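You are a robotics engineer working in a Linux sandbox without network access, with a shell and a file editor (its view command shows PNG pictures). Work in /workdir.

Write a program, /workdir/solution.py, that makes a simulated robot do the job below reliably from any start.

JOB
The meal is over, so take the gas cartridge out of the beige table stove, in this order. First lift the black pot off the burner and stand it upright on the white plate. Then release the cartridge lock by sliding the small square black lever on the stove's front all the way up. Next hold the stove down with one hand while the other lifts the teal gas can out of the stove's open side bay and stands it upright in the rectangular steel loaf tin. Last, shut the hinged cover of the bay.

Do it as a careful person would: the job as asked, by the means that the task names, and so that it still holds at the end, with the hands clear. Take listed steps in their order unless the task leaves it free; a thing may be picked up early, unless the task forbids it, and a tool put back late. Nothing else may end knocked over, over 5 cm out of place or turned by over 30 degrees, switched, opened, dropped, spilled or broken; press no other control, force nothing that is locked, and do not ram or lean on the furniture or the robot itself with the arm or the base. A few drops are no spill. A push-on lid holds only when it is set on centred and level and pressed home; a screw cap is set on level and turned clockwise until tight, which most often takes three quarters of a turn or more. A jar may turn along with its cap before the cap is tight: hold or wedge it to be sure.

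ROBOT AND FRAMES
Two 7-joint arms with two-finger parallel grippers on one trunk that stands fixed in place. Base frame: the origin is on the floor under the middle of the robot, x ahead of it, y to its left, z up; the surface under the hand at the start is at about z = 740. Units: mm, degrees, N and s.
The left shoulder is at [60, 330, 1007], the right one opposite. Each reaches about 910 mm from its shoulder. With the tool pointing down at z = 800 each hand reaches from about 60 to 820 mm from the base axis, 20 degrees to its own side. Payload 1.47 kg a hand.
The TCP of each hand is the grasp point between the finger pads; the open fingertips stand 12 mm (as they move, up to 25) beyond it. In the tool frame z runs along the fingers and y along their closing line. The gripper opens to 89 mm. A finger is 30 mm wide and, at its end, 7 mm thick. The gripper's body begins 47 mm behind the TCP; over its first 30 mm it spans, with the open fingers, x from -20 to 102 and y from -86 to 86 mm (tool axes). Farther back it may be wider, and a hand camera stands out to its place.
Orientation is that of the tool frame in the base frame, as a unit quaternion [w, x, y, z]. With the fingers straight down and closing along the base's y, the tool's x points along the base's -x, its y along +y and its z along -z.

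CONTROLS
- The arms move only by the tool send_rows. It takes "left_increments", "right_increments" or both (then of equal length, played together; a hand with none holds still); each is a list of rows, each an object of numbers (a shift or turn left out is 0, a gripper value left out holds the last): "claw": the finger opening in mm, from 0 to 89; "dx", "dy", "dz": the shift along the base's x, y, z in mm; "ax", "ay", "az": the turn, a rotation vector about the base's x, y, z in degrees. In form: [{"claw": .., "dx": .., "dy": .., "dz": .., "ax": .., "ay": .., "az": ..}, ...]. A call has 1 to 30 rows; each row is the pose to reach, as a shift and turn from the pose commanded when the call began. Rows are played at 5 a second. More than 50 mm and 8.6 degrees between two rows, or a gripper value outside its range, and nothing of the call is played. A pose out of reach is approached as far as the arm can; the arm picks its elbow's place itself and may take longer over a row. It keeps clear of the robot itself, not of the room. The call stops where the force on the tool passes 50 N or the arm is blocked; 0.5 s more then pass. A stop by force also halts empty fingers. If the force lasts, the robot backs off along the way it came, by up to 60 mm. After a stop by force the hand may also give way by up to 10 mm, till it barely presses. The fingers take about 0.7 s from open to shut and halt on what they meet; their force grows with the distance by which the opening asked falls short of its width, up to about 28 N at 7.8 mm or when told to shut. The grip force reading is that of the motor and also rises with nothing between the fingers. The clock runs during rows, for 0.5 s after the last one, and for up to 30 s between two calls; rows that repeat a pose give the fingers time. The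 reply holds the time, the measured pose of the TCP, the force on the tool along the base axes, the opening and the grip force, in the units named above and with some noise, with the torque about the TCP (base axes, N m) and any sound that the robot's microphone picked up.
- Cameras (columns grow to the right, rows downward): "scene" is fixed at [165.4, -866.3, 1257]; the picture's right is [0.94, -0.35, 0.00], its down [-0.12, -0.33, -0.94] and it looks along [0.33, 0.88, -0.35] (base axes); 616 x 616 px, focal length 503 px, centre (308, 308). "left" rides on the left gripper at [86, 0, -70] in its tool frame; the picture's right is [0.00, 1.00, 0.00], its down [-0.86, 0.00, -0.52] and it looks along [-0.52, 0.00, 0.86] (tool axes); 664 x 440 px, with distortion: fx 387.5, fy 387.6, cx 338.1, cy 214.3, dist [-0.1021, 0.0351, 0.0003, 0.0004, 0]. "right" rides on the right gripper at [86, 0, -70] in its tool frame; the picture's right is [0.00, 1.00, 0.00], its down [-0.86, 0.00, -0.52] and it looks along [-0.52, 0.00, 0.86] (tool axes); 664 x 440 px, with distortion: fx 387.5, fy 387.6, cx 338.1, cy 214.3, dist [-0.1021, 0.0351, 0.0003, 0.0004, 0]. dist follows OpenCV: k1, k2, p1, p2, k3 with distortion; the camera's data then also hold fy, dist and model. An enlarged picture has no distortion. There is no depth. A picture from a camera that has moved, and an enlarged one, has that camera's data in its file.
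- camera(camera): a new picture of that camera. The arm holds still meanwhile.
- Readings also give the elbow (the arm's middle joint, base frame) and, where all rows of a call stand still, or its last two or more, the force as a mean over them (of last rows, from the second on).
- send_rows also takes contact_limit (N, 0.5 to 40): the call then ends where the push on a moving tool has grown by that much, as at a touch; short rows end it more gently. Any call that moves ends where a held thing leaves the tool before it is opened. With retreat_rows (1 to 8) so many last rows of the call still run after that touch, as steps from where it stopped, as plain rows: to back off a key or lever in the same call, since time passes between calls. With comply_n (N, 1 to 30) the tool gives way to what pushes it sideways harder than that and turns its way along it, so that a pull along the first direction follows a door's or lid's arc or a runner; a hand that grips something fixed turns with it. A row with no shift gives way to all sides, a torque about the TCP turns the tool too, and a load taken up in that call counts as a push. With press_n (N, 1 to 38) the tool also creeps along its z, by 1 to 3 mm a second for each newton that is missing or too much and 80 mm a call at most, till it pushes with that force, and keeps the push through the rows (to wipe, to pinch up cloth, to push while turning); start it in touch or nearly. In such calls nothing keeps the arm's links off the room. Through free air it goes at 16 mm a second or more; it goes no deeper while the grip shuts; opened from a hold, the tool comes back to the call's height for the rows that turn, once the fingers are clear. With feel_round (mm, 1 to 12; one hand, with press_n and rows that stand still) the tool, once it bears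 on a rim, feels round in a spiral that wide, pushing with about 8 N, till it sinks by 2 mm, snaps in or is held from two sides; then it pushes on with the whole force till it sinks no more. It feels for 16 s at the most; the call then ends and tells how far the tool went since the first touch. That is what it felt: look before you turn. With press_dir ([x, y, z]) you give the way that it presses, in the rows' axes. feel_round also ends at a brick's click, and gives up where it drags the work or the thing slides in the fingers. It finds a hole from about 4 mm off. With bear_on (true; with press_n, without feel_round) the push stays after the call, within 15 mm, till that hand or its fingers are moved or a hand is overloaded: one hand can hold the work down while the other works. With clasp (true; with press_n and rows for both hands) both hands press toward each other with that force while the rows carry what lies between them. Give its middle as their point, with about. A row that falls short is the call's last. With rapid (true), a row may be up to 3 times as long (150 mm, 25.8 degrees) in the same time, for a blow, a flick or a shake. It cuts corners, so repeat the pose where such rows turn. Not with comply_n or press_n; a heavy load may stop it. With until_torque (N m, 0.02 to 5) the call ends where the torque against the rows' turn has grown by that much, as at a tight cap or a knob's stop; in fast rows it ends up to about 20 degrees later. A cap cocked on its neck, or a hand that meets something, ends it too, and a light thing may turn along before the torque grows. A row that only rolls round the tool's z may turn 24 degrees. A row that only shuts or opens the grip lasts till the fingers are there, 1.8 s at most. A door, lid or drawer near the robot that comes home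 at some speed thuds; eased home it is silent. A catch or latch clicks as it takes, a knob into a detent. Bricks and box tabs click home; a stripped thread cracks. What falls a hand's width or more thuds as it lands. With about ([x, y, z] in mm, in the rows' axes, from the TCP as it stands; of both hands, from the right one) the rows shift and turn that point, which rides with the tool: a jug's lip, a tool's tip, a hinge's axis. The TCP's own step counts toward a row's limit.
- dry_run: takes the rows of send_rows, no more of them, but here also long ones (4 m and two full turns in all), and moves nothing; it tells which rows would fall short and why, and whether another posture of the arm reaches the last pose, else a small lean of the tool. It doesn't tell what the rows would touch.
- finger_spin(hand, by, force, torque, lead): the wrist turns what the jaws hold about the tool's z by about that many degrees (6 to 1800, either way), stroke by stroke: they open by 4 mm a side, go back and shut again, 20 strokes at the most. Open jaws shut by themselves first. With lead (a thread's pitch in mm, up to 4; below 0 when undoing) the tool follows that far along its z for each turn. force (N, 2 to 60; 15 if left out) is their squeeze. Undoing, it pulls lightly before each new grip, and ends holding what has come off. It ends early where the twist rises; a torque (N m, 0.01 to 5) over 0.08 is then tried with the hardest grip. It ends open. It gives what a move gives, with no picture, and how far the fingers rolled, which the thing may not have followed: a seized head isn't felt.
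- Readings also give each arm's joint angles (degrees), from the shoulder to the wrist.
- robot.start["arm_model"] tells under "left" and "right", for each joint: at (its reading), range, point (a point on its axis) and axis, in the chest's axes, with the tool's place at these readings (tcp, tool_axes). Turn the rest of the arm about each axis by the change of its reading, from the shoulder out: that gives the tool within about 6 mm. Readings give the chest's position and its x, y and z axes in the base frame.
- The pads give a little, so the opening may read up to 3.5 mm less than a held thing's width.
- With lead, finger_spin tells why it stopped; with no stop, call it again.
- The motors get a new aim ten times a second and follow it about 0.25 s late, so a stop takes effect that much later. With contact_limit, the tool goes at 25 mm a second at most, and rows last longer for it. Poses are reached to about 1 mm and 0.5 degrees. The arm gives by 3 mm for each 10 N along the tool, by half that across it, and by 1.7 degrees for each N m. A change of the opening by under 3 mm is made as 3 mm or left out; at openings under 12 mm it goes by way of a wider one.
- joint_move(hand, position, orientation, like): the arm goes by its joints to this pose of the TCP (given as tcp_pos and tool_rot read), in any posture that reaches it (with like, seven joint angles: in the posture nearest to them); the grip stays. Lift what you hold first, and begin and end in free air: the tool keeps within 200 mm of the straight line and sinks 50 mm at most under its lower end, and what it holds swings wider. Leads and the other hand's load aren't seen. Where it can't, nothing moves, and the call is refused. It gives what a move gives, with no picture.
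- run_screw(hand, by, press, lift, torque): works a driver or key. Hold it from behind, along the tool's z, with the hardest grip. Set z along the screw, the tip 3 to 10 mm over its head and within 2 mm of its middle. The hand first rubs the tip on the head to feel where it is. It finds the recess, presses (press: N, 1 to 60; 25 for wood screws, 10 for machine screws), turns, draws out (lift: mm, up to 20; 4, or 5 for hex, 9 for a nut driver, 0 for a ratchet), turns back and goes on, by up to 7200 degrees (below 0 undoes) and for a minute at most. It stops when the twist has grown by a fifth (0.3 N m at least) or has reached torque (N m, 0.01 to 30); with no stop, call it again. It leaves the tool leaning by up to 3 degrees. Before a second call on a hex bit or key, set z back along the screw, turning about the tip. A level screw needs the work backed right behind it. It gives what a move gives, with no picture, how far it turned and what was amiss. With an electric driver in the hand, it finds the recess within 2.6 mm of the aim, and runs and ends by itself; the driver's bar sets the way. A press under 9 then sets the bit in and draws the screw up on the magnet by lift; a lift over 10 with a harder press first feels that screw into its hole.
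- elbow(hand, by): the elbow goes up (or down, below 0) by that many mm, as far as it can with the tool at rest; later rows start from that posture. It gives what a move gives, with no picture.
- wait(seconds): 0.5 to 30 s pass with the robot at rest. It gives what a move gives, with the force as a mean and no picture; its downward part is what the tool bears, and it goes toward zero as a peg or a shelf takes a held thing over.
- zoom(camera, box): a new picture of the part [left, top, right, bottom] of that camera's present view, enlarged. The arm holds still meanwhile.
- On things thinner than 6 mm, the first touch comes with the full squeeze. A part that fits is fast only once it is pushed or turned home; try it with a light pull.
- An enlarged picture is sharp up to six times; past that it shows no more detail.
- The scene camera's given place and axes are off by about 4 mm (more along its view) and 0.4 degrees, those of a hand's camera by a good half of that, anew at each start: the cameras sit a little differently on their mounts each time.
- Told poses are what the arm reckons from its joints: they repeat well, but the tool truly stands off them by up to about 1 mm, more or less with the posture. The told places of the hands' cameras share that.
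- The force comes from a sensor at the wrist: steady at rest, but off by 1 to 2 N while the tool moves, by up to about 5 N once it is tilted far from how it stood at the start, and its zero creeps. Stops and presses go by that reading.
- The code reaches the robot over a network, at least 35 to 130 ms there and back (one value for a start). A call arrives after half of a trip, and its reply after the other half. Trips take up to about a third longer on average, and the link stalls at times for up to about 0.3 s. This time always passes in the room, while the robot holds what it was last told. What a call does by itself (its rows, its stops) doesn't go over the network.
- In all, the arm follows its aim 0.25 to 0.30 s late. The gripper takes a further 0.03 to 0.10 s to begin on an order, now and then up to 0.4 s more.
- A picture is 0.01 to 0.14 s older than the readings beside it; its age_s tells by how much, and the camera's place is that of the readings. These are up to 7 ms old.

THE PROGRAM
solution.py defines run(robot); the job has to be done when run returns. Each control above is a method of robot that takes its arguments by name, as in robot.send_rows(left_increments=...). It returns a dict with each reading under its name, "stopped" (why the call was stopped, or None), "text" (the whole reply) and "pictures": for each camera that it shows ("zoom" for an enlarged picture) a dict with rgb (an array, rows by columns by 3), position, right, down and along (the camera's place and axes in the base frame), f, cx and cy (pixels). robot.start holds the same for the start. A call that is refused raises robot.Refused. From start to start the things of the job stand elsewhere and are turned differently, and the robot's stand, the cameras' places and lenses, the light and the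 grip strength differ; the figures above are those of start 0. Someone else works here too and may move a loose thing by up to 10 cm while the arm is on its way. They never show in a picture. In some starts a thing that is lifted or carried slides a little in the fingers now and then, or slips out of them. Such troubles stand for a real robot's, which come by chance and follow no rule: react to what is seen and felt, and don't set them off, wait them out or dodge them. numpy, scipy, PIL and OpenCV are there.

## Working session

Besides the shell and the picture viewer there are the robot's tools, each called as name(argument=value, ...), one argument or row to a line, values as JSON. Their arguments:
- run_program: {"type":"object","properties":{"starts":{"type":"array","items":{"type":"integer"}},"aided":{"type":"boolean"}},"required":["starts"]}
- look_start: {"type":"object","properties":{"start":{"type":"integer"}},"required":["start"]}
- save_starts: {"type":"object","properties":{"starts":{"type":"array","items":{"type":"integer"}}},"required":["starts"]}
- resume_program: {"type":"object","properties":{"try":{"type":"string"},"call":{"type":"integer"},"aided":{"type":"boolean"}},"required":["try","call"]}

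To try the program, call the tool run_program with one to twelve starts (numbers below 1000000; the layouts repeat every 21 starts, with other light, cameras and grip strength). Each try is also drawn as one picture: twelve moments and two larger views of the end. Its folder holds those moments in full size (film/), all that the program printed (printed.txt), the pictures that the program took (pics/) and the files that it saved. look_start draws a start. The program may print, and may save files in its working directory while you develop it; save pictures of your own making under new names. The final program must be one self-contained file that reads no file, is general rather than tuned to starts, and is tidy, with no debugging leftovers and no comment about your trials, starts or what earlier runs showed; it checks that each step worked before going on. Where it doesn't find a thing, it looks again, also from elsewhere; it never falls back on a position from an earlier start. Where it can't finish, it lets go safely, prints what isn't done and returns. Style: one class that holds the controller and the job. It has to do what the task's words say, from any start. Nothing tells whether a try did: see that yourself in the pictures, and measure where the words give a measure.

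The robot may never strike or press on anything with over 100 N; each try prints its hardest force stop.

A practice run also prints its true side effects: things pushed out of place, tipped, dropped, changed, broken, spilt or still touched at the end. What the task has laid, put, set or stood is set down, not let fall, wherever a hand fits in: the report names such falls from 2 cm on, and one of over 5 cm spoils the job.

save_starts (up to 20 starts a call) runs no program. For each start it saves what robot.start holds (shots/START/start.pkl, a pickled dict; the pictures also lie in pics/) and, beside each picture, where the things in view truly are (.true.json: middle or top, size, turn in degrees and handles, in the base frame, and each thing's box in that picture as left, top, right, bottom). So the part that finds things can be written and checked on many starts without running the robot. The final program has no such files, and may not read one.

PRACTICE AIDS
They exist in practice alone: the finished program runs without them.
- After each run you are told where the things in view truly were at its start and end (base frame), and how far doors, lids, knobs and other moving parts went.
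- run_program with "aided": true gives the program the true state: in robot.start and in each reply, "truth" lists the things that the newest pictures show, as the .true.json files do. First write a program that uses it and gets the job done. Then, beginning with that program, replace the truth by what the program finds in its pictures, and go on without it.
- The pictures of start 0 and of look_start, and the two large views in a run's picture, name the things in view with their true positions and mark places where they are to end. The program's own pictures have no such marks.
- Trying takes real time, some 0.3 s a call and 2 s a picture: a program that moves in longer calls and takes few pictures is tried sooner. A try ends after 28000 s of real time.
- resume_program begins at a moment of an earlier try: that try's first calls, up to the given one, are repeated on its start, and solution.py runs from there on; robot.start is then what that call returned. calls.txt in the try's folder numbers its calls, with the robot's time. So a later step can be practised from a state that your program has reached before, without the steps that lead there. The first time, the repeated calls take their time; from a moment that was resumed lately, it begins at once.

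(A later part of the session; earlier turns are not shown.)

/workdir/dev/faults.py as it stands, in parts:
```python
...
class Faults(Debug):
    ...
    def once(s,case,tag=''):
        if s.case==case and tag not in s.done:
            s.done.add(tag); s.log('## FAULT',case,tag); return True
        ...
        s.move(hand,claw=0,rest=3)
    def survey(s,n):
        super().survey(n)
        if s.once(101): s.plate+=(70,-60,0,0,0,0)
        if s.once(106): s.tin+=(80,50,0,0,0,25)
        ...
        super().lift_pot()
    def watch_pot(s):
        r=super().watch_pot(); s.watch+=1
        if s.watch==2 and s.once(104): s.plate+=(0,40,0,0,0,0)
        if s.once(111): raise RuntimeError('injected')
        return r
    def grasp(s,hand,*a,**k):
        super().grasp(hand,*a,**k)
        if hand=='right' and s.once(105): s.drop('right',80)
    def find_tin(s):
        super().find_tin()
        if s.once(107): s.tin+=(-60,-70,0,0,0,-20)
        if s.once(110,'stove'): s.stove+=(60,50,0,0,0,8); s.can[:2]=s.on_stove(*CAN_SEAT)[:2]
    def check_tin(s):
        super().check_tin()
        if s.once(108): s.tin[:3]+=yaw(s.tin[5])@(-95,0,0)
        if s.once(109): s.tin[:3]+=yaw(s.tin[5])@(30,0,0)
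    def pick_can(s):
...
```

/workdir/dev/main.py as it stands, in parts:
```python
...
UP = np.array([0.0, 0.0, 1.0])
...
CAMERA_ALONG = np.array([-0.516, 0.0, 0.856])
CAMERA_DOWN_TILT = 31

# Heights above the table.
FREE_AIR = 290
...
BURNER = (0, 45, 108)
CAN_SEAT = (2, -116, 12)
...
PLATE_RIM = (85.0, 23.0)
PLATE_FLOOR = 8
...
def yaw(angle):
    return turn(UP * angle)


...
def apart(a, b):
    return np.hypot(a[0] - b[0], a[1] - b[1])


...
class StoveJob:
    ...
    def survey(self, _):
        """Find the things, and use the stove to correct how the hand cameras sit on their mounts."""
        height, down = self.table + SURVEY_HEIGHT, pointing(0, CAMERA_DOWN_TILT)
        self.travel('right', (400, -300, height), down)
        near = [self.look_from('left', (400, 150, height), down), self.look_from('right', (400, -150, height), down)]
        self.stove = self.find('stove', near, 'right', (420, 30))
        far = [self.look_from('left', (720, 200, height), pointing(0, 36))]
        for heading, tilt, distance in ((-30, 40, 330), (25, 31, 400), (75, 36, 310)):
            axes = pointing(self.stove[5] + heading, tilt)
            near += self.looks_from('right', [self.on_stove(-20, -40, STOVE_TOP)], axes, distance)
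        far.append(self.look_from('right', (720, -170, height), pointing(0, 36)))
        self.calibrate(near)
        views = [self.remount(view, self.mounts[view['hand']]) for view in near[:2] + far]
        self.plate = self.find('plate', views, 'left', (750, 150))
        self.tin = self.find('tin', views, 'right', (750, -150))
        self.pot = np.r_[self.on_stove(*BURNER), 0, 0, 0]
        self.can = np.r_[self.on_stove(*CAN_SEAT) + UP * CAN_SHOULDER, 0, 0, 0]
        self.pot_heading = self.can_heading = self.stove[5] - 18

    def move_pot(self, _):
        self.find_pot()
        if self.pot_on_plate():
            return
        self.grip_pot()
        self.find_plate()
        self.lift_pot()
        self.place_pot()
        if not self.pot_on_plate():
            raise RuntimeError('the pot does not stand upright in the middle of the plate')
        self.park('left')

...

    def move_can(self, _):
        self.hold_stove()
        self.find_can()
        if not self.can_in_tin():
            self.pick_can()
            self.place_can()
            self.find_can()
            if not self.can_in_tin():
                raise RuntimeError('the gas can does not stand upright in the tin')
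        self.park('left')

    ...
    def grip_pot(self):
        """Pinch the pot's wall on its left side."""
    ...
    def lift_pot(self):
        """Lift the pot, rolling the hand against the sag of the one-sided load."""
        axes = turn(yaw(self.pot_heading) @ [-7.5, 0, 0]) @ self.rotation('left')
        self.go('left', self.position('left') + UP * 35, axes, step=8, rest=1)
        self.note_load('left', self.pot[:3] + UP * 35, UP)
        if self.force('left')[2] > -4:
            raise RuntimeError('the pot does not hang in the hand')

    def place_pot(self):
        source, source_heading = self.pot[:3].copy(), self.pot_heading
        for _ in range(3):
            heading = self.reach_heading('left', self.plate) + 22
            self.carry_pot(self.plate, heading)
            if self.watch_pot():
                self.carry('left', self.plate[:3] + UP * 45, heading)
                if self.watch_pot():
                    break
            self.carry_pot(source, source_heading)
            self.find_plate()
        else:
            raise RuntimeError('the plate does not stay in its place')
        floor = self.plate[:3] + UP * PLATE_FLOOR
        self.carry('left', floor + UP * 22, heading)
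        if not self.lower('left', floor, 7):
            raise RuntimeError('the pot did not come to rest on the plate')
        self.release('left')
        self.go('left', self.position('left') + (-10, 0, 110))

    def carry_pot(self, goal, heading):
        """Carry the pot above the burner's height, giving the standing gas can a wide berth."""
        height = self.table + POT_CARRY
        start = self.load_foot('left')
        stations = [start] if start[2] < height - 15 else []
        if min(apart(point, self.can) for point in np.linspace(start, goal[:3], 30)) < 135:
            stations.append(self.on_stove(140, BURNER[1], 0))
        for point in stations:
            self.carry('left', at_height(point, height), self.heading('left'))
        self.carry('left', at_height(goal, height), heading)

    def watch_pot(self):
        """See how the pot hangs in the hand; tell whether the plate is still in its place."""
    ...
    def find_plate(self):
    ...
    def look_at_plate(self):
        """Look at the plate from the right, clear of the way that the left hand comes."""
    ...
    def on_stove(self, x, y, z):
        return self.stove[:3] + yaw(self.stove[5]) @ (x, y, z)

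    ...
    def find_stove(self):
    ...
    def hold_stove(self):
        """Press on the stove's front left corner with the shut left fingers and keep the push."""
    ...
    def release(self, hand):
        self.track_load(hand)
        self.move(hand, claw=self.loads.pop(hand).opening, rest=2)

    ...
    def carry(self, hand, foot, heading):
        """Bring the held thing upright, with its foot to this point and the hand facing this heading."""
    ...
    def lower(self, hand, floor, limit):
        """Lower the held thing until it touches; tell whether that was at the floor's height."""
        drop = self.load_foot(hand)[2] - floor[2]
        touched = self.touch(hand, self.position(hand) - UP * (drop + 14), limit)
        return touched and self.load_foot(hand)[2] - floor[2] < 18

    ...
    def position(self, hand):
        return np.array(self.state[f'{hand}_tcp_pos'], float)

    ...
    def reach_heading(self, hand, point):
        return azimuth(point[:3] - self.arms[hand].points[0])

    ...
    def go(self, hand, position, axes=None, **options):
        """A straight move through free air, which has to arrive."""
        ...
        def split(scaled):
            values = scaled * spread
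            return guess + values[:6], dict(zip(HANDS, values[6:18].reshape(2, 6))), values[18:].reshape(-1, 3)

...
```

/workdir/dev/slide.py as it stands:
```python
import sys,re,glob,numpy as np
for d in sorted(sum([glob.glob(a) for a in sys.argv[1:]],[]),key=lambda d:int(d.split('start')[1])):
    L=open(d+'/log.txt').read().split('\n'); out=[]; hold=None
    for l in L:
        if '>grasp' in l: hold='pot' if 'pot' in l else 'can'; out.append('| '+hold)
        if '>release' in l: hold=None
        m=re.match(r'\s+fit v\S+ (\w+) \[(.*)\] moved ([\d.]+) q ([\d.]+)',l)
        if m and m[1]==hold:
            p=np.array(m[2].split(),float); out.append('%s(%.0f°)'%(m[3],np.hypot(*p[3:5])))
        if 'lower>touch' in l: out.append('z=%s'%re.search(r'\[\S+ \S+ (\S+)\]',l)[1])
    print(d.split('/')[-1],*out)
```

```bash
cd /workdir; cp dev/main.py solution.py; echo 103; sed -n '/== move_pot 0/,/== release_lock/p' runs/013_start103/log.txt | cut -c1-175 | grep -v 'park>' | head -42; echo; echo 104; sed -n '/## FAULT/,/== move_pot 2/p' runs/013_start104/log.txt | cut -c1-175 | grep -v 'park>'; python3 dev/slide.py 'runs/013_*'
```

```text
103
== move_pot 0
 23  37.1 j:move_pot>find_pot>travel L [412.8, 89.0, 1042.6] F [-0.6, -0.4, 0.7] w 88.8 q [33, -31, 4, 144, -10, 38, 23] 
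      fit v8 pot [445.7  76.6 848.2  -0.6  -0.2   0. ] moved 0.6 q 0.92 ERR [-0.5  0.1  0.2] tilt 0
 26  40.3 s:move_pot>grip_pot>go L [470.9, 145.2, 966.5] F [-0.4, -0.4, 0.7] w 44.7 q [30, -20, -6, 149, -10, 22, 12] 
 27  43.1 s:move_pot>grip_pot>touch L [470.3, 145.1, 911.7] F [-0.4, -0.2, 0.7] w 44.7 q [28, -13, -5, 153, -13, 10, 15] 
 28  44.8 s:move_pot>grip_pot>grasp>grasp L [470.6, 145.3, 911.9] F [1.9, 1.2, 1.5] w 9.3 q [29, -13, -6, 153, -12, 10, 14] 
 29  47.5 j:move_pot>find_plate>look_at_plate>travel R [599.3, -54.7, 1035.0] F [-0.6, 0.1, 0.4] w 88.8 q [7, 15, 0, 115, -84, -37, 60] 
      fit v9 plate [718.6  85.2 740.7   0.    0.    0. ] moved 1.9 q 0.91 ERR [-1.4 -0.8  0.7] tilt 0
## FAULT 103 
 32  50.6 s:move_pot>lift_pot>lift_pot>go L [470.3, 145.5, 949.0] F [-0.1, 2.6, -3.9] w 22.5 q [39, -19, -16, 152, 3, 17, 1] 
!! FAILED move_pot 0 RuntimeError('the pot does not hang in the hand')
 34  55.4 s:attempt>attempt>withdraw>put_back>lower>touch L [471.1, 146.0, 923.1] F [-0.1, 0.7, -6.7] w 11.1 q [41, -16, -18, 153, 5, 12, -1] STOP stopped in row 2 (left hand)
 35  57.1 s:attempt>attempt>withdraw>put_back>release L [470.4, 144.9, 924.5] F [-0.5, 0.3, 0.9] w 35.1 q [41, -16, -18, 153, 5, 11, -1] 
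 36  58.1 s:attempt>attempt>withdraw>put_back>go L [439.5, 165.1, 983.7] F [-0.1, 0.1, 0.8] w 35.1 q [34, -31, -12, 154, -1, 26, 3] 
== move_pot 1
 39  62.1 j:move_pot>find_pot>travel L [413.6, 89.6, 1051.3] F [-0.6, 0.0, 0.8] w 35.1 q [34, -31, 3, 143, -10, 40, 22] 
 40  63.6 s:move_pot>find_pot>travel>go L [412.8, 89.6, 1051.6] F [-0.4, -0.2, 0.7] w 88.5 q [34, -31, 3, 143, -10, 40, 22] 
      fit v10 pot [446.4  75.7 847.9  -0.2   0.1  -0. ] moved 9.4 q 0.92 ERR [-0.5 -0.2 -0.1] tilt 0
 43  66.8 s:move_pot>grip_pot>go L [472.1, 144.1, 966.6] F [-0.4, -0.2, 0.8] w 44.7 q [31, -20, -6, 149, -10, 21, 12] 
 44  69.6 s:move_pot>grip_pot>touch L [471.2, 143.0, 911.4] F [-0.3, -0.1, 1.0] w 44.7 q [28, -13, -5, 153, -13, 10, 15] 
 45  71.3 s:move_pot>grip_pot>grasp>grasp L [472.1, 143.2, 911.9] F [2.1, 1.2, 1.1] w 9.3 q [29, -13, -6, 153, -12, 10, 14] 
 46  74.2 j:move_pot>find_plate>look_at_plate>travel R [618.0, -73.4, 1034.9] F [-0.5, 0.4, 0.2] w 88.8 q [6, 18, -2, 109, -90, -40, 64] 
      fit v11 plate [719.2  85.1 740.7   0.    0.    0. ] moved 1.4 q 0.90 ERR [-0.8 -0.9  0.7] tilt 0
 49  77.3 s:move_pot>lift_pot>lift_pot>go L [471.7, 142.9, 946.0] F [-0.4, 0.3, -7.7] w 10.8 q [39, -18, -16, 151, 3, 16, 1] 
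 50  80.8 s:move_pot>place_pot>carry_pot>carry>go L [716.2, 157.8, 947.6] F [-0.4, -0.5, -8.0] w 10.8 q [36, 25, -23, 102, 15, 25, 9] 
      fit v12 pot [719.1  84.8 884.8  -0.7  -0.8   0. ] moved 1.2 q 0.58 ERR [ 0.5  0.2 -0.2] tilt 1
      fit v12 plate [718.8  85.  740.7   0.    0.    0. ] moved 0.5 q 0.90 ERR [-1.2 -1.   0.7] tilt 0
 53  83.6 s:move_pot>place_pot>carry>go L [717.8, 157.0, 848.8] F [-0.3, -0.3, -7.5] w 11.1 q [32, 34, -17, 104, 21, 14, 5] 
      fit v13 pot [723.6  86.2 777.1   1.9  -3.   -0. ] moved 9.6 q 0.60 ERR [ 0.5  0.9 -1. ] tilt 3
      fit v13 plate [718.8  84.9 740.7   0.    0.    0. ] moved 0.0 q 0.87 ERR [-1.2 -1.1  0.7] tilt 0
 56  86.6 s:move_pot>place_pot>carry>go L [717.6, 157.8, 840.3] F [-0.2, -0.3, -7.5] w 11.1 q [28, 35, -14, 102, 22, 17, 2] 
 57  88.9 s:move_pot>place_pot>lower>touch L [718.4, 158.6, 813.9] F [0.5, 0.7, -3.7] w 10.8 q [26, 38, -11, 102, 24, 14, 0] STOP stopped in row 2 (left hand): the force on th
 58  90.3 s:move_pot>place_pot>release L [718.2, 157.7, 814.5] F [-0.5, -0.1, 0.8] w 34.5 q [26, 38, -12, 102, 24, 15, 1] 
 59  91.8 s:move_pot>place_pot>go L [706.9, 158.2, 923.5] F [-0.4, -0.2, 0.5] w 34.5 q [32, 26, -18, 102, 17, 27, 7] 
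 60  92.7 s:move_pot>pot_on_plate>look_at_plate>travel>go R [600.8, -56.9, 1035.3] F [-0.5, 0.0, 0.4] w 88.8 q [7, 16, -1, 114, -86, -38, 62] 
      fit v14 pot [719.3  82.5 747.5  -1.8  -0.3   0. ] moved 3.5 q 0.70 ERR [ 0.1 -0.2 -0.5] tilt 3
      fit v14 plate [718.   84.8 740.7   0.    0.    0. ] moved 0.8 q 0.87 ERR [-1.  -1.2  0.7] tilt 0
== release_lock 0

104
## FAULT 104 
 39  58.4 s:move_pot>place_pot>carry>go L [811.1, 100.1, 835.3] F [0.3, 0.0, -8.1] w 10.8 q [22, 55, -8, 68, 11, 28, 10] 
 40  59.9 s:move_pot>place_pot>lower>touch L [811.5, 99.7, 828.9] F [-0.1, -0.5, -4.4] w 10.8 q [22, 55, -7, 69, 12, 26, 10] STOP stopped in row 1 (left hand): the force on th
 41  61.6 s:move_pot>place_pot>release L [811.4, 99.5, 828.1] F [0.0, -2.1, 2.0] w 35.2 q [22, 56, -8, 68, 11, 27, 10] 
 42  63.8 s:move_pot>place_pot>go L [802.0, 101.1, 937.8] F [-0.1, -0.3, 0.3] w 34.5 q [23, 45, -9, 68, 10, 38, 12] 
 43  64.9 s:move_pot>pot_on_plate>look_at_plate>travel>go R [689.9, -111.2, 1035.5] F [1.6, 0.0, -0.1] w 88.8 q [4, 14, 11, 108, 85, 30, -105] 
      fit v12 pot [808.9  34.6 757.1  11.5   1.1   0. ] moved 9.5 q 0.71 ERR [0.7 0.8 0.3] tilt 13
      fit v12 plate [809.2  29.1 740.6   0.    0.    0. ] moved 0.5 q 0.03 ERR [-4.8 35.1  0.6] tilt 0
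!! FAILED move_pot 0 RuntimeError('the pot does not stand upright in the middle of the plate')
== move_pot 1
 49  77.3 j:move_pot>find_pot>travel L [773.9, 35.9, 1030.5] F [-0.2, -0.4, -0.2] w 34.5 q [26, 44, -2, 55, -12, 54, 27] 
 50  78.7 s:move_pot>find_pot>travel>go L [773.8, 36.2, 951.6] F [0.2, -0.2, -0.2] w 88.8 q [27, 44, -3, 66, -13, 42, 29] 
      fit v13 pot [807.5  35.4 759.6  13.2   1.2   0. ] moved 3.1 q 0.79 ERR [-0.7  0.5  2.6] tilt 13
 53  83.0 j:move_pot>pot_on_plate>look_at_plate>travel R [690.6, -111.4, 1034.7] F [0.6, 0.2, -0.1] w 88.8 q [10, 14, 5, 108, 85, 30, -104] 
      fit v14 pot [808.8  36.7 756.9  13.5   0.7   0. ] moved 3.3 q 0.59 ERR [ 0.2  1.6 -0.2] tilt 13
      fit v14 plate [808.3  28.9 740.6   0.    0.    0. ] moved 0.4 q 0.06 ERR [-5.7 34.9  0.6] tilt 0
 56  85.9 s:move_pot>grip_pot>go L [813.0, 91.7, 890.9] F [0.1, -0.1, 0.2] w 44.9 q [20, 52, -2, 64, -11, 36, 24] 
 57  88.8 s:move_pot>grip_pot>touch L [812.4, 91.9, 835.8] F [-0.1, -0.1, 0.7] w 44.9 q [21, 56, -3, 66, -12, 30, 26] 
 58  90.4 s:move_pot>grip_pot>grasp>grasp L [812.7, 92.1, 833.1] F [0.2, 0.2, -2.2] w 10.8 q [21, 56, -4, 65, -12, 31, 26] 
 61  94.5 j:move_pot>find_plate>find>looks_from>travel R [723.0, -12.0, 1105.8] F [1.1, 0.0, 0.2] w 88.8 q [26, 24, 0, 80, -1, 36, 1] 
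      fit v16 plate [758.8 163.4 740.5   0.    0.    0. ] moved 3.6 q 0.20 ERR [-56.2 165.4   0.5] tilt 0
 64  97.3 j:move_pot>find_plate>find>looks_from>travel R [596.2, -18.6, 1106.0] F [1.1, -0.2, 0.5] w 88.8 q [27, 1, 3, 111, 0, 28, 0] 
 67 100.7 j:move_pot>find_plate>find>looks_from>travel R [730.6, 125.2, 1105.1] F [1.6, -0.4, 0.2] w 88.8 q [34, 47, 1, 43, -1, 50, 0] 
      fit v18 plate [762.9  62.9 740.5   0.    0.    0. ] moved 7.2 q 0.20 ERR [-52.1  64.9   0.5] tilt 0
 70 104.0 j:move_pot>find_plate>find>looks_from>travel R [717.0, -146.5, 1105.2] F [1.1, 0.4, 0.0] w 88.8 q [16, 13, -1, 96, 0, 32, 0] 
 73 107.1 j:move_pot>find_plate>find>looks_from>travel R [846.4, -143.5, 1105.4] F [1.5, 0.0, 0.6] w 88.8 q [14, 46, -1, 45, 1, 49, 0] 
!! FAILED move_pot 1 RuntimeError('the plate was not found')
 77 112.5 s:attempt>attempt>withdraw>put_back>release L [812.2, 91.4, 836.2] F [-0.2, 0.0, 0.1] w 34.7 q [21, 56, -3, 66, -12, 30, 26] 
 78 113.7 s:attempt>attempt>withdraw>put_back>go L [776.5, 92.7, 896.7] F [0.3, -0.3, 0.5] w 34.7 q [23, 43, -4, 79, -13, 30, 27] 
== move_pot 2
013_start100 | pot 17.3(4°) 12.2(3°) 11.8(4°) 10.7(4°) 2.4(1°) | pot 1.3(1°) 2.9(1°) z=808.4 | can 0.7(0°) 0.6(0°) 0.7(0°) z=890.5
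013_start101 | pot 2.9(1°) 2.6(1°) z=809.1 | can 0.3(0°) 0.4(0°) 0.3(0°) z=894.1
013_start102 | pot 3.0(1°) 15.5(6°) 2.1(1°) z=820.4 | can 1.0(0°) 0.3(0°) 0.2(0°) z=887.7
013_start103 | pot z=923.1 | pot 1.2(1°) 9.6(4°) z=813.9 | can 0.3(0°) 0.7(0°) 0.1(0°) z=891.3
013_start104 | pot 2.7(1°) 2.2(1°) z=828.9 | pot | pot | pot | pot
013_start105 | pot 0.4(1°) 2.5(1°) z=807.7 | can | can | can 7.2(0°) 11.9(1°) 3.6(3°) 7.9(1°) 3.5(1°) 1.3(0°) 0.2(0°) | can 0.6(0°) 0.2(0°) 0.6(0°) z=889.8
013_start106 | pot 2.6(1°) 2.7(1°) z=808.1 | can 0.2(0°) 0.2(0°) 2.8(0°) z=891.2
013_start107 | pot 1.4(0°) 3.4(2°) z=808.5 | can 0.7(0°) 0.8(0°) 0.6(0°) z=889.3
013_start108 | pot 0.8(1°) 3.1(1°) z=808.4 | can 0.4(0°) 0.5(0°) 0.6(0°) z=891.6 | can 4.7(0°) 2.4(0°) 2.1(0°) z=899.5
013_start109 | pot 1.0(0°) 3.5(1°) z=809.7 | can 0.2(0°) 0.3(0°) 0.4(0°) z=946.4 0.1(0°) z=946.5 0.3(0°) z=946.5 0.4(0°) 0.4(0°) z=890.4
013_start110 | pot 1.0(1°) 2.8(1°) z=809.6 | can 1.0(0°) z=898.9 | can 1.3(0°) 0.2(0°) 0.2(0°) z=891.2
013_start111 | pot 2.4(0°) z=921.6 | pot 13.0(6°) 3.3(2°) z=818.5 | can 4.4(0°) 5.4(0°) 9.0(0°) z=908.6
```

```bash
cd /workdir; python3 - <<'E'
p='dev/main.py'; s=open(p).read()
def rep(old,new):
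    global s
    assert s.count(old)==1,old
    s=s.replace(old,new)
rep("""        self.grip_pot()
        self.find_plate()
        self.lift_pot()
""","""        self.grip_pot()
        if apart(self.pot, self.plate) > 2 * PLATE_RIM[0]:
            self.find_plate()
        else:
            self.look_at_plate()
        self.lift_pot()
""")
a=s.index("    def place_pot(self):"); b=s.index("    def carry_pot(self")
s=s[:a]+'''    def place_pot(self):
        """Stand the pot on the plate; if the plate has been moved, take the pot out of the view and look for it."""
        for _ in range(3):
            if self.seat_pot():
                self.release('left')
                self.go('left', self.position('left') + (-10, 0, 110))
                return
            self.carry_pot(self.on_stove(*BURNER), self.stove[5] + GRIP_HEADING)
            self.find_plate()
        raise RuntimeError('the pot does not come to rest on the plate')

    def seat_pot(self):
        """Bring the pot down by stages, watched by the right hand; tell whether it rests in the plate's middle."""
        heading = self.reach_heading('left', self.plate) + 22
        self.carry_pot(self.plate, heading)
        for height in (45, 30):
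            if not self.watch_pot():
                return False
            self.carry('left', self.plate[:3] + UP * height, heading)
        return (self.lower('left', self.plate[:3] + UP * PLATE_FLOOR, 7) and self.watch_pot()
                and apart(self.pot, self.plate) < 14)

'''+s[b:]
rep("self.pot_heading = self.can_heading = self.stove[5] - 18","self.pot_heading = self.can_heading = self.stove[5] + GRIP_HEADING")
rep("CAMERA_DOWN_TILT = 31\n","CAMERA_DOWN_TILT = 31\nGRIP_HEADING = -18\n")
open(p,'w').write(s)
E
grep -n "shut_cover>find_stove" runs/011_start110/log.txt | cut -c1-60; grep -n "shut_cover>go" runs/011_start110/log.txt | cut -c1-120
cat > solution.py <<'E'
import numpy as np
def run(robot):
    st=dict(robot.start)
    def pos(): return np.array(st['right_tcp_pos'])
    def cover():
        r=robot.camera(camera='scene'); tr=r.get('truth') or []
        if isinstance(tr,dict): tr=tr.get('things',[])
        return [{k:v for k,v in t.items() if k not in('name','box','size')} for t in tr if t['name']=='gas can cover']
    print(pos(),cover())
    for y,z in ((-175,165),(-150,162),(-140,160),(-133,156),(-126,151),(-118,145),(-114,139),(-110,132),(-105,125)):
        d=np.array([350,y,740+z])-pos(); n=int(np.linalg.norm(d)/3)+1
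        st.update(robot.send_rows(right_increments=[dict(zip(('dx','dy','dz'),(d*i/n).tolist())) for i in range(1,n+1)],contact_limit=8))
        w=robot.wait(seconds=1)
        print(pos(),st['right_ft_force'],[x for x in (st['text']+'\n'+w['text']).split('\n') if x.startswith('heard')],str(cover())[:260])
E
```

```text
104:111 152.3 s:shut_cover>find_stove>look_at_stove>travel>g
105:112 154.9 j:shut_cover>find_stove>look_at_stove>travel R
107:115 157.9 s:shut_cover>go R [350.5, -226.8, 1000.5] F [0.1, 0.2, -0.2] w 0.0 q [44, -48, -16, 152, -22, 63, 40] 
108:116 159.1 s:shut_cover>go R [351.2, -226.2, 905.4] F [-0.3, 0.0, 0.3] w 0.0 q [41, -41, -20, 164, -28, 44, 43] 
114:122 172.5 s:shut_cover>go R [350.2, -107.2, 912.0] F [0.2, 0.0, -0.3] w 0.0 q [51, -24, -9, 153, -21, 42, 57] 
```

resume_program(
  try="011_start110",
  call=116,
  aided=true,
)

```text
start 110: the program ran to its end; ended at 191 s after 28 calls; force stops 0; side effects: none; picture: runs/014_start110/film.png
truly, at the start (base frame, mm): earthenware pot middle [400.0, 45.0, 887.0], turned 90.0 degrees; lunch plate middle [796.0, 51.0, 751.0], turned 32.0 degrees; gas can lock lever middle [258.0, -47.0, 774.0], slid to 25.0 (shut 0.0, open 25.0); table gas stove middle [400.0, 0.0, 794.0], turned -90.0 degrees; butane can middle [402.0, -117.0, 844.0], turned 90.0 degrees; steel loaf tin middle [842.0, -254.0, 770.0], turned -24.0 degrees; gas can cover middle [403.0, -178.0, 870.0], turned to 110.0 degrees (shut 0.0, open 110.0); gas can claw middle [344.0, -104.0, 818.0], slid to 50.0 (shut 0.0, open 50.0); rice bowl middle [380.0, 250.0, 768.0], turned 90.0 degrees; table gas stove knob knob middle [259.0, -115.0, 783.0], turned to 0.0 degrees (shut 0.0, open 150.0); spoon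 middle [399.0, 350.0, 743.0], turned 8.0 degrees; chopstick middle [400.0, 390.0, 741.0], turned 8.0 degrees; chopstick middle [400.0, 406.0, 741.0], turned 8.0 degrees
truly, at the end (base frame, mm): earthenware pot middle [795.0, 49.0, 787.0], turned 109.0 degrees; lunch plate middle [795.0, 51.0, 751.0], turned 32.0 degrees; gas can lock lever middle [258.0, -48.0, 799.0], slid to 0.1 (shut 0.0, open 25.0); table gas stove middle [400.0, 0.0, 794.0], turned -90.0 degrees; butane can middle [842.0, -254.0, 836.0], turned 114.0 degrees; steel loaf tin middle [842.0, -254.0, 770.0], turned -24.0 degrees; gas can cover middle [403.0, -116.0, 824.0], turned to -0.0 degrees (shut 0.0, open 110.0); table gas stove knob knob middle [259.0, -116.0, 783.0], turned to 0.0 degrees (shut 0.0, open 150.0); chilli middle [409.0, -411.0, 752.0], turned 102.0 degrees; chilli middle [440.0, -413.0, 752.0], turned 98.0 degrees; bamboo basket middle [455.0, -420.0, 758.0], turned 90.0 degrees; chilli middle [470.0, -415.0, 752.0], turned 94.0 degrees; rice bowl middle [380.0, 250.0, 768.0], turned 90.0 degrees; chilli middle [500.0, -416.0, 752.0], turned 90.0 degrees; spoon middle [399.0, 350.0, 743.0], turned 8.0 degrees; chopstick middle [400.0, 390.0, 741.0], turned 8.0 degrees
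truly, parts that move: gas can lock lever slides from 0 (shut) to 25 (open) mm: 25 at the start, 0 to 25 on the way, 0.1 at the end; gas can cover turns from 0 (shut) to 110 (open) degrees: 110 at the start, -0 to 110 on the way, -0 at the end; gas can claw slides from 0 (shut) to 50 (open) mm: 50 at the start, 50 to 50 on the way, 50 at the end; table gas stove knob knob turns from 0 (shut) to 150 (open) degrees: 0 at the start, 0 to 0 on the way, 0 at the end
[ 350.2 -226.5  906. ] [{'centre': [403.0, -178.0, 870.0], 'handles': [[400.0, -200.0, 900.0]], 'moves': 'turns', 'axis': [1.0, 0.0, 0.0], 'pivot': [400.0, -163.0, 825.0], 'now': 110.0, 'shut_open': [0.0, 110.0]}]
[ 350.1 -175.3  903.6] [-0.3, -0.2, -0.4] [] [{'centre': [403.0, -160.0, 872.0], 'handles': [[400.0, -169.0, 908.0]], 'moves': 'turns', 'axis': [1.0, 0.0, 0.0], 'pivot': [400.0, -163.0, 825.0], 'now': 88.0, 'shut_open': [0.0, 110.0]}]
[ 350.1 -149.7  902.8] [-0.2, -0.2, -0.1] [] [{'centre': [403.0, -143.0, 868.0], 'handles': [[400.0, -138.0, 905.0]], 'moves': 'turns', 'axis': [1.0, 0.0, 0.0], 'pivot': [400.0, -163.0, 825.0], 'now': 66.3, 'shut_open': [0.0, 110.0]}]
[ 350.1 -139.9  900.2] [0.0, -0.1, -0.5] [] [{'centre': [403.0, -137.0, 864.0], 'handles': [[400.0, -127.0, 900.0]], 'moves': 'turns', 'axis': [1.0, 0.0, 0.0], 'pivot': [400.0, -163.0, 825.0], 'now': 57.8, 'shut_open': [0.0, 110.0]}]
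[ 350.  -133.3  895.8] [0.1, 0.1, -0.2] [] [{'centre': [403.0, -132.0, 861.0], 'handles': [[400.0, -118.0, 895.0]], 'moves': 'turns', 'axis': [1.0, 0.0, 0.0], 'pivot': [400.0, -163.0, 825.0], 'now': 50.7, 'shut_open': [0.0, 110.0]}]
[ 349.8 -126.   891.3] [0.0, -0.5, 0.0] [] [{'centre': [403.0, -127.0, 856.0], 'handles': [[400.0, -108.0, 887.0]], 'moves': 'turns', 'axis': [1.0, 0.0, 0.0], 'pivot': [400.0, -163.0, 825.0], 'now': 42.3, 'shut_open': [0.0, 110.0]}]
[ 350.  -118.1  884.9] [-0.1, -0.1, -0.3] ['heard: thud'] [{'centre': [403.0, -116.0, 824.0], 'handles': [[400.0, -80.0, 834.0]], 'moves': 'turns', 'axis': [1.0, 0.0, 0.0], 'pivot': [400.0, -163.0, 825.0], 'now': -0.0, 'shut_open': [0.0, 110.0]}]
[ 349.3 -114.1  878.7] [0.0, -0.2, -0.5] [] [{'centre': [403.0, -116.0, 824.0], 'handles': [[400.0, -80.0, 834.0]], 'moves': 'turns', 'axis': [1.0, 0.0, 0.0], 'pivot': [400.0, -163.0, 825.0], 'now': -0.0, 'shut_open': [0.0, 110.0]}]
[ 350.6 -109.8  872.3] [0.0, -0.1, -0.2] [] [{'centre': [403.0, -116.0, 824.0], 'handles': [[400.0, -80.0, 834.0]], 'moves': 'turns', 'axis': [1.0, 0.0, 0.0], 'pivot': [400.0, -163.0, 825.0], 'now': -0.0, 'shut_open': [0.0, 110.0]}]
[ 349.9 -105.   864.5] [-0.3, -0.2, 0.0] [] [{'centre': [403.0, -116.0, 824.0], 'handles': [[400.0, -80.0, 834.0]], 'moves': 'turns', 'axis': [1.0, 0.0, 0.0], 'pivot': [400.0, -163.0, 825.0], 'now': -0.0, 'shut_open': [0.0, 110.0]}]
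```

```bash
cd /workdir; cp dev/main.py solution.py
```

```text
(no output)
```

```bash
cd /workdir; python3 - <<'E'
p='dev/main.py'; s=open(p).read()
def rep(old,new):
    global s
    assert s.count(old)==1,old
    s=s.replace(old,new)
rep("""    def move_can(self, _):
        self.hold_stove()
""","""    def move_can(self, number):
        if number:
            self.find_stove()
        self.hold_stove()
""")
open(p,'w').write(s)
f=open('dev/faults.py').read()
a=f.index("    def survey(s,n):"); b=f.index("\n\ndef run(robot)")
f=f[:a]+'''    def watch_pot(s):
        r=super().watch_pot(); s.watch+=1
        if s.watch==2 and s.once(104): s.plate+=(0,40,0,0,0,0)
        if s.watch==2 and s.once(101): s.plate+=(-20,-30,0,0,0,0)
        if s.watch==2 and s.once(102): s.plate+=(60,70,0,0,0,0)
        if s.watch==3 and s.once(101,'b'): s.pot[:2]=s.plate[:2]; return True
        return r
    def move_can(s,n):
        if s.once(105): s.stove+=(-70,60,0,0,0,5); s.can[:2]=s.on_stove(*CAN_SEAT)[:2]
        if s.once(106): s.stove+=(40,-30,0,0,0,0); s.can[:2]=s.on_stove(*CAN_SEAT)[:2]
        super().move_can(n)
    def check_tin(s):
        super().check_tin()
        if s.once(108): s.tin[:3]+=yaw(s.tin[5])@(0,70,0)
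        if s.once(109): s.tin[:3]+=yaw(s.tin[5])@(7,10,0)
'''+f[b:]
open('dev/faults.py','w').write(f)
E
cat dev/main.py dev/dbg.py dev/faults.py > solution.py; python3 -c "import ast;ast.parse(open('solution.py').read())"
```

```text
(no output)
```

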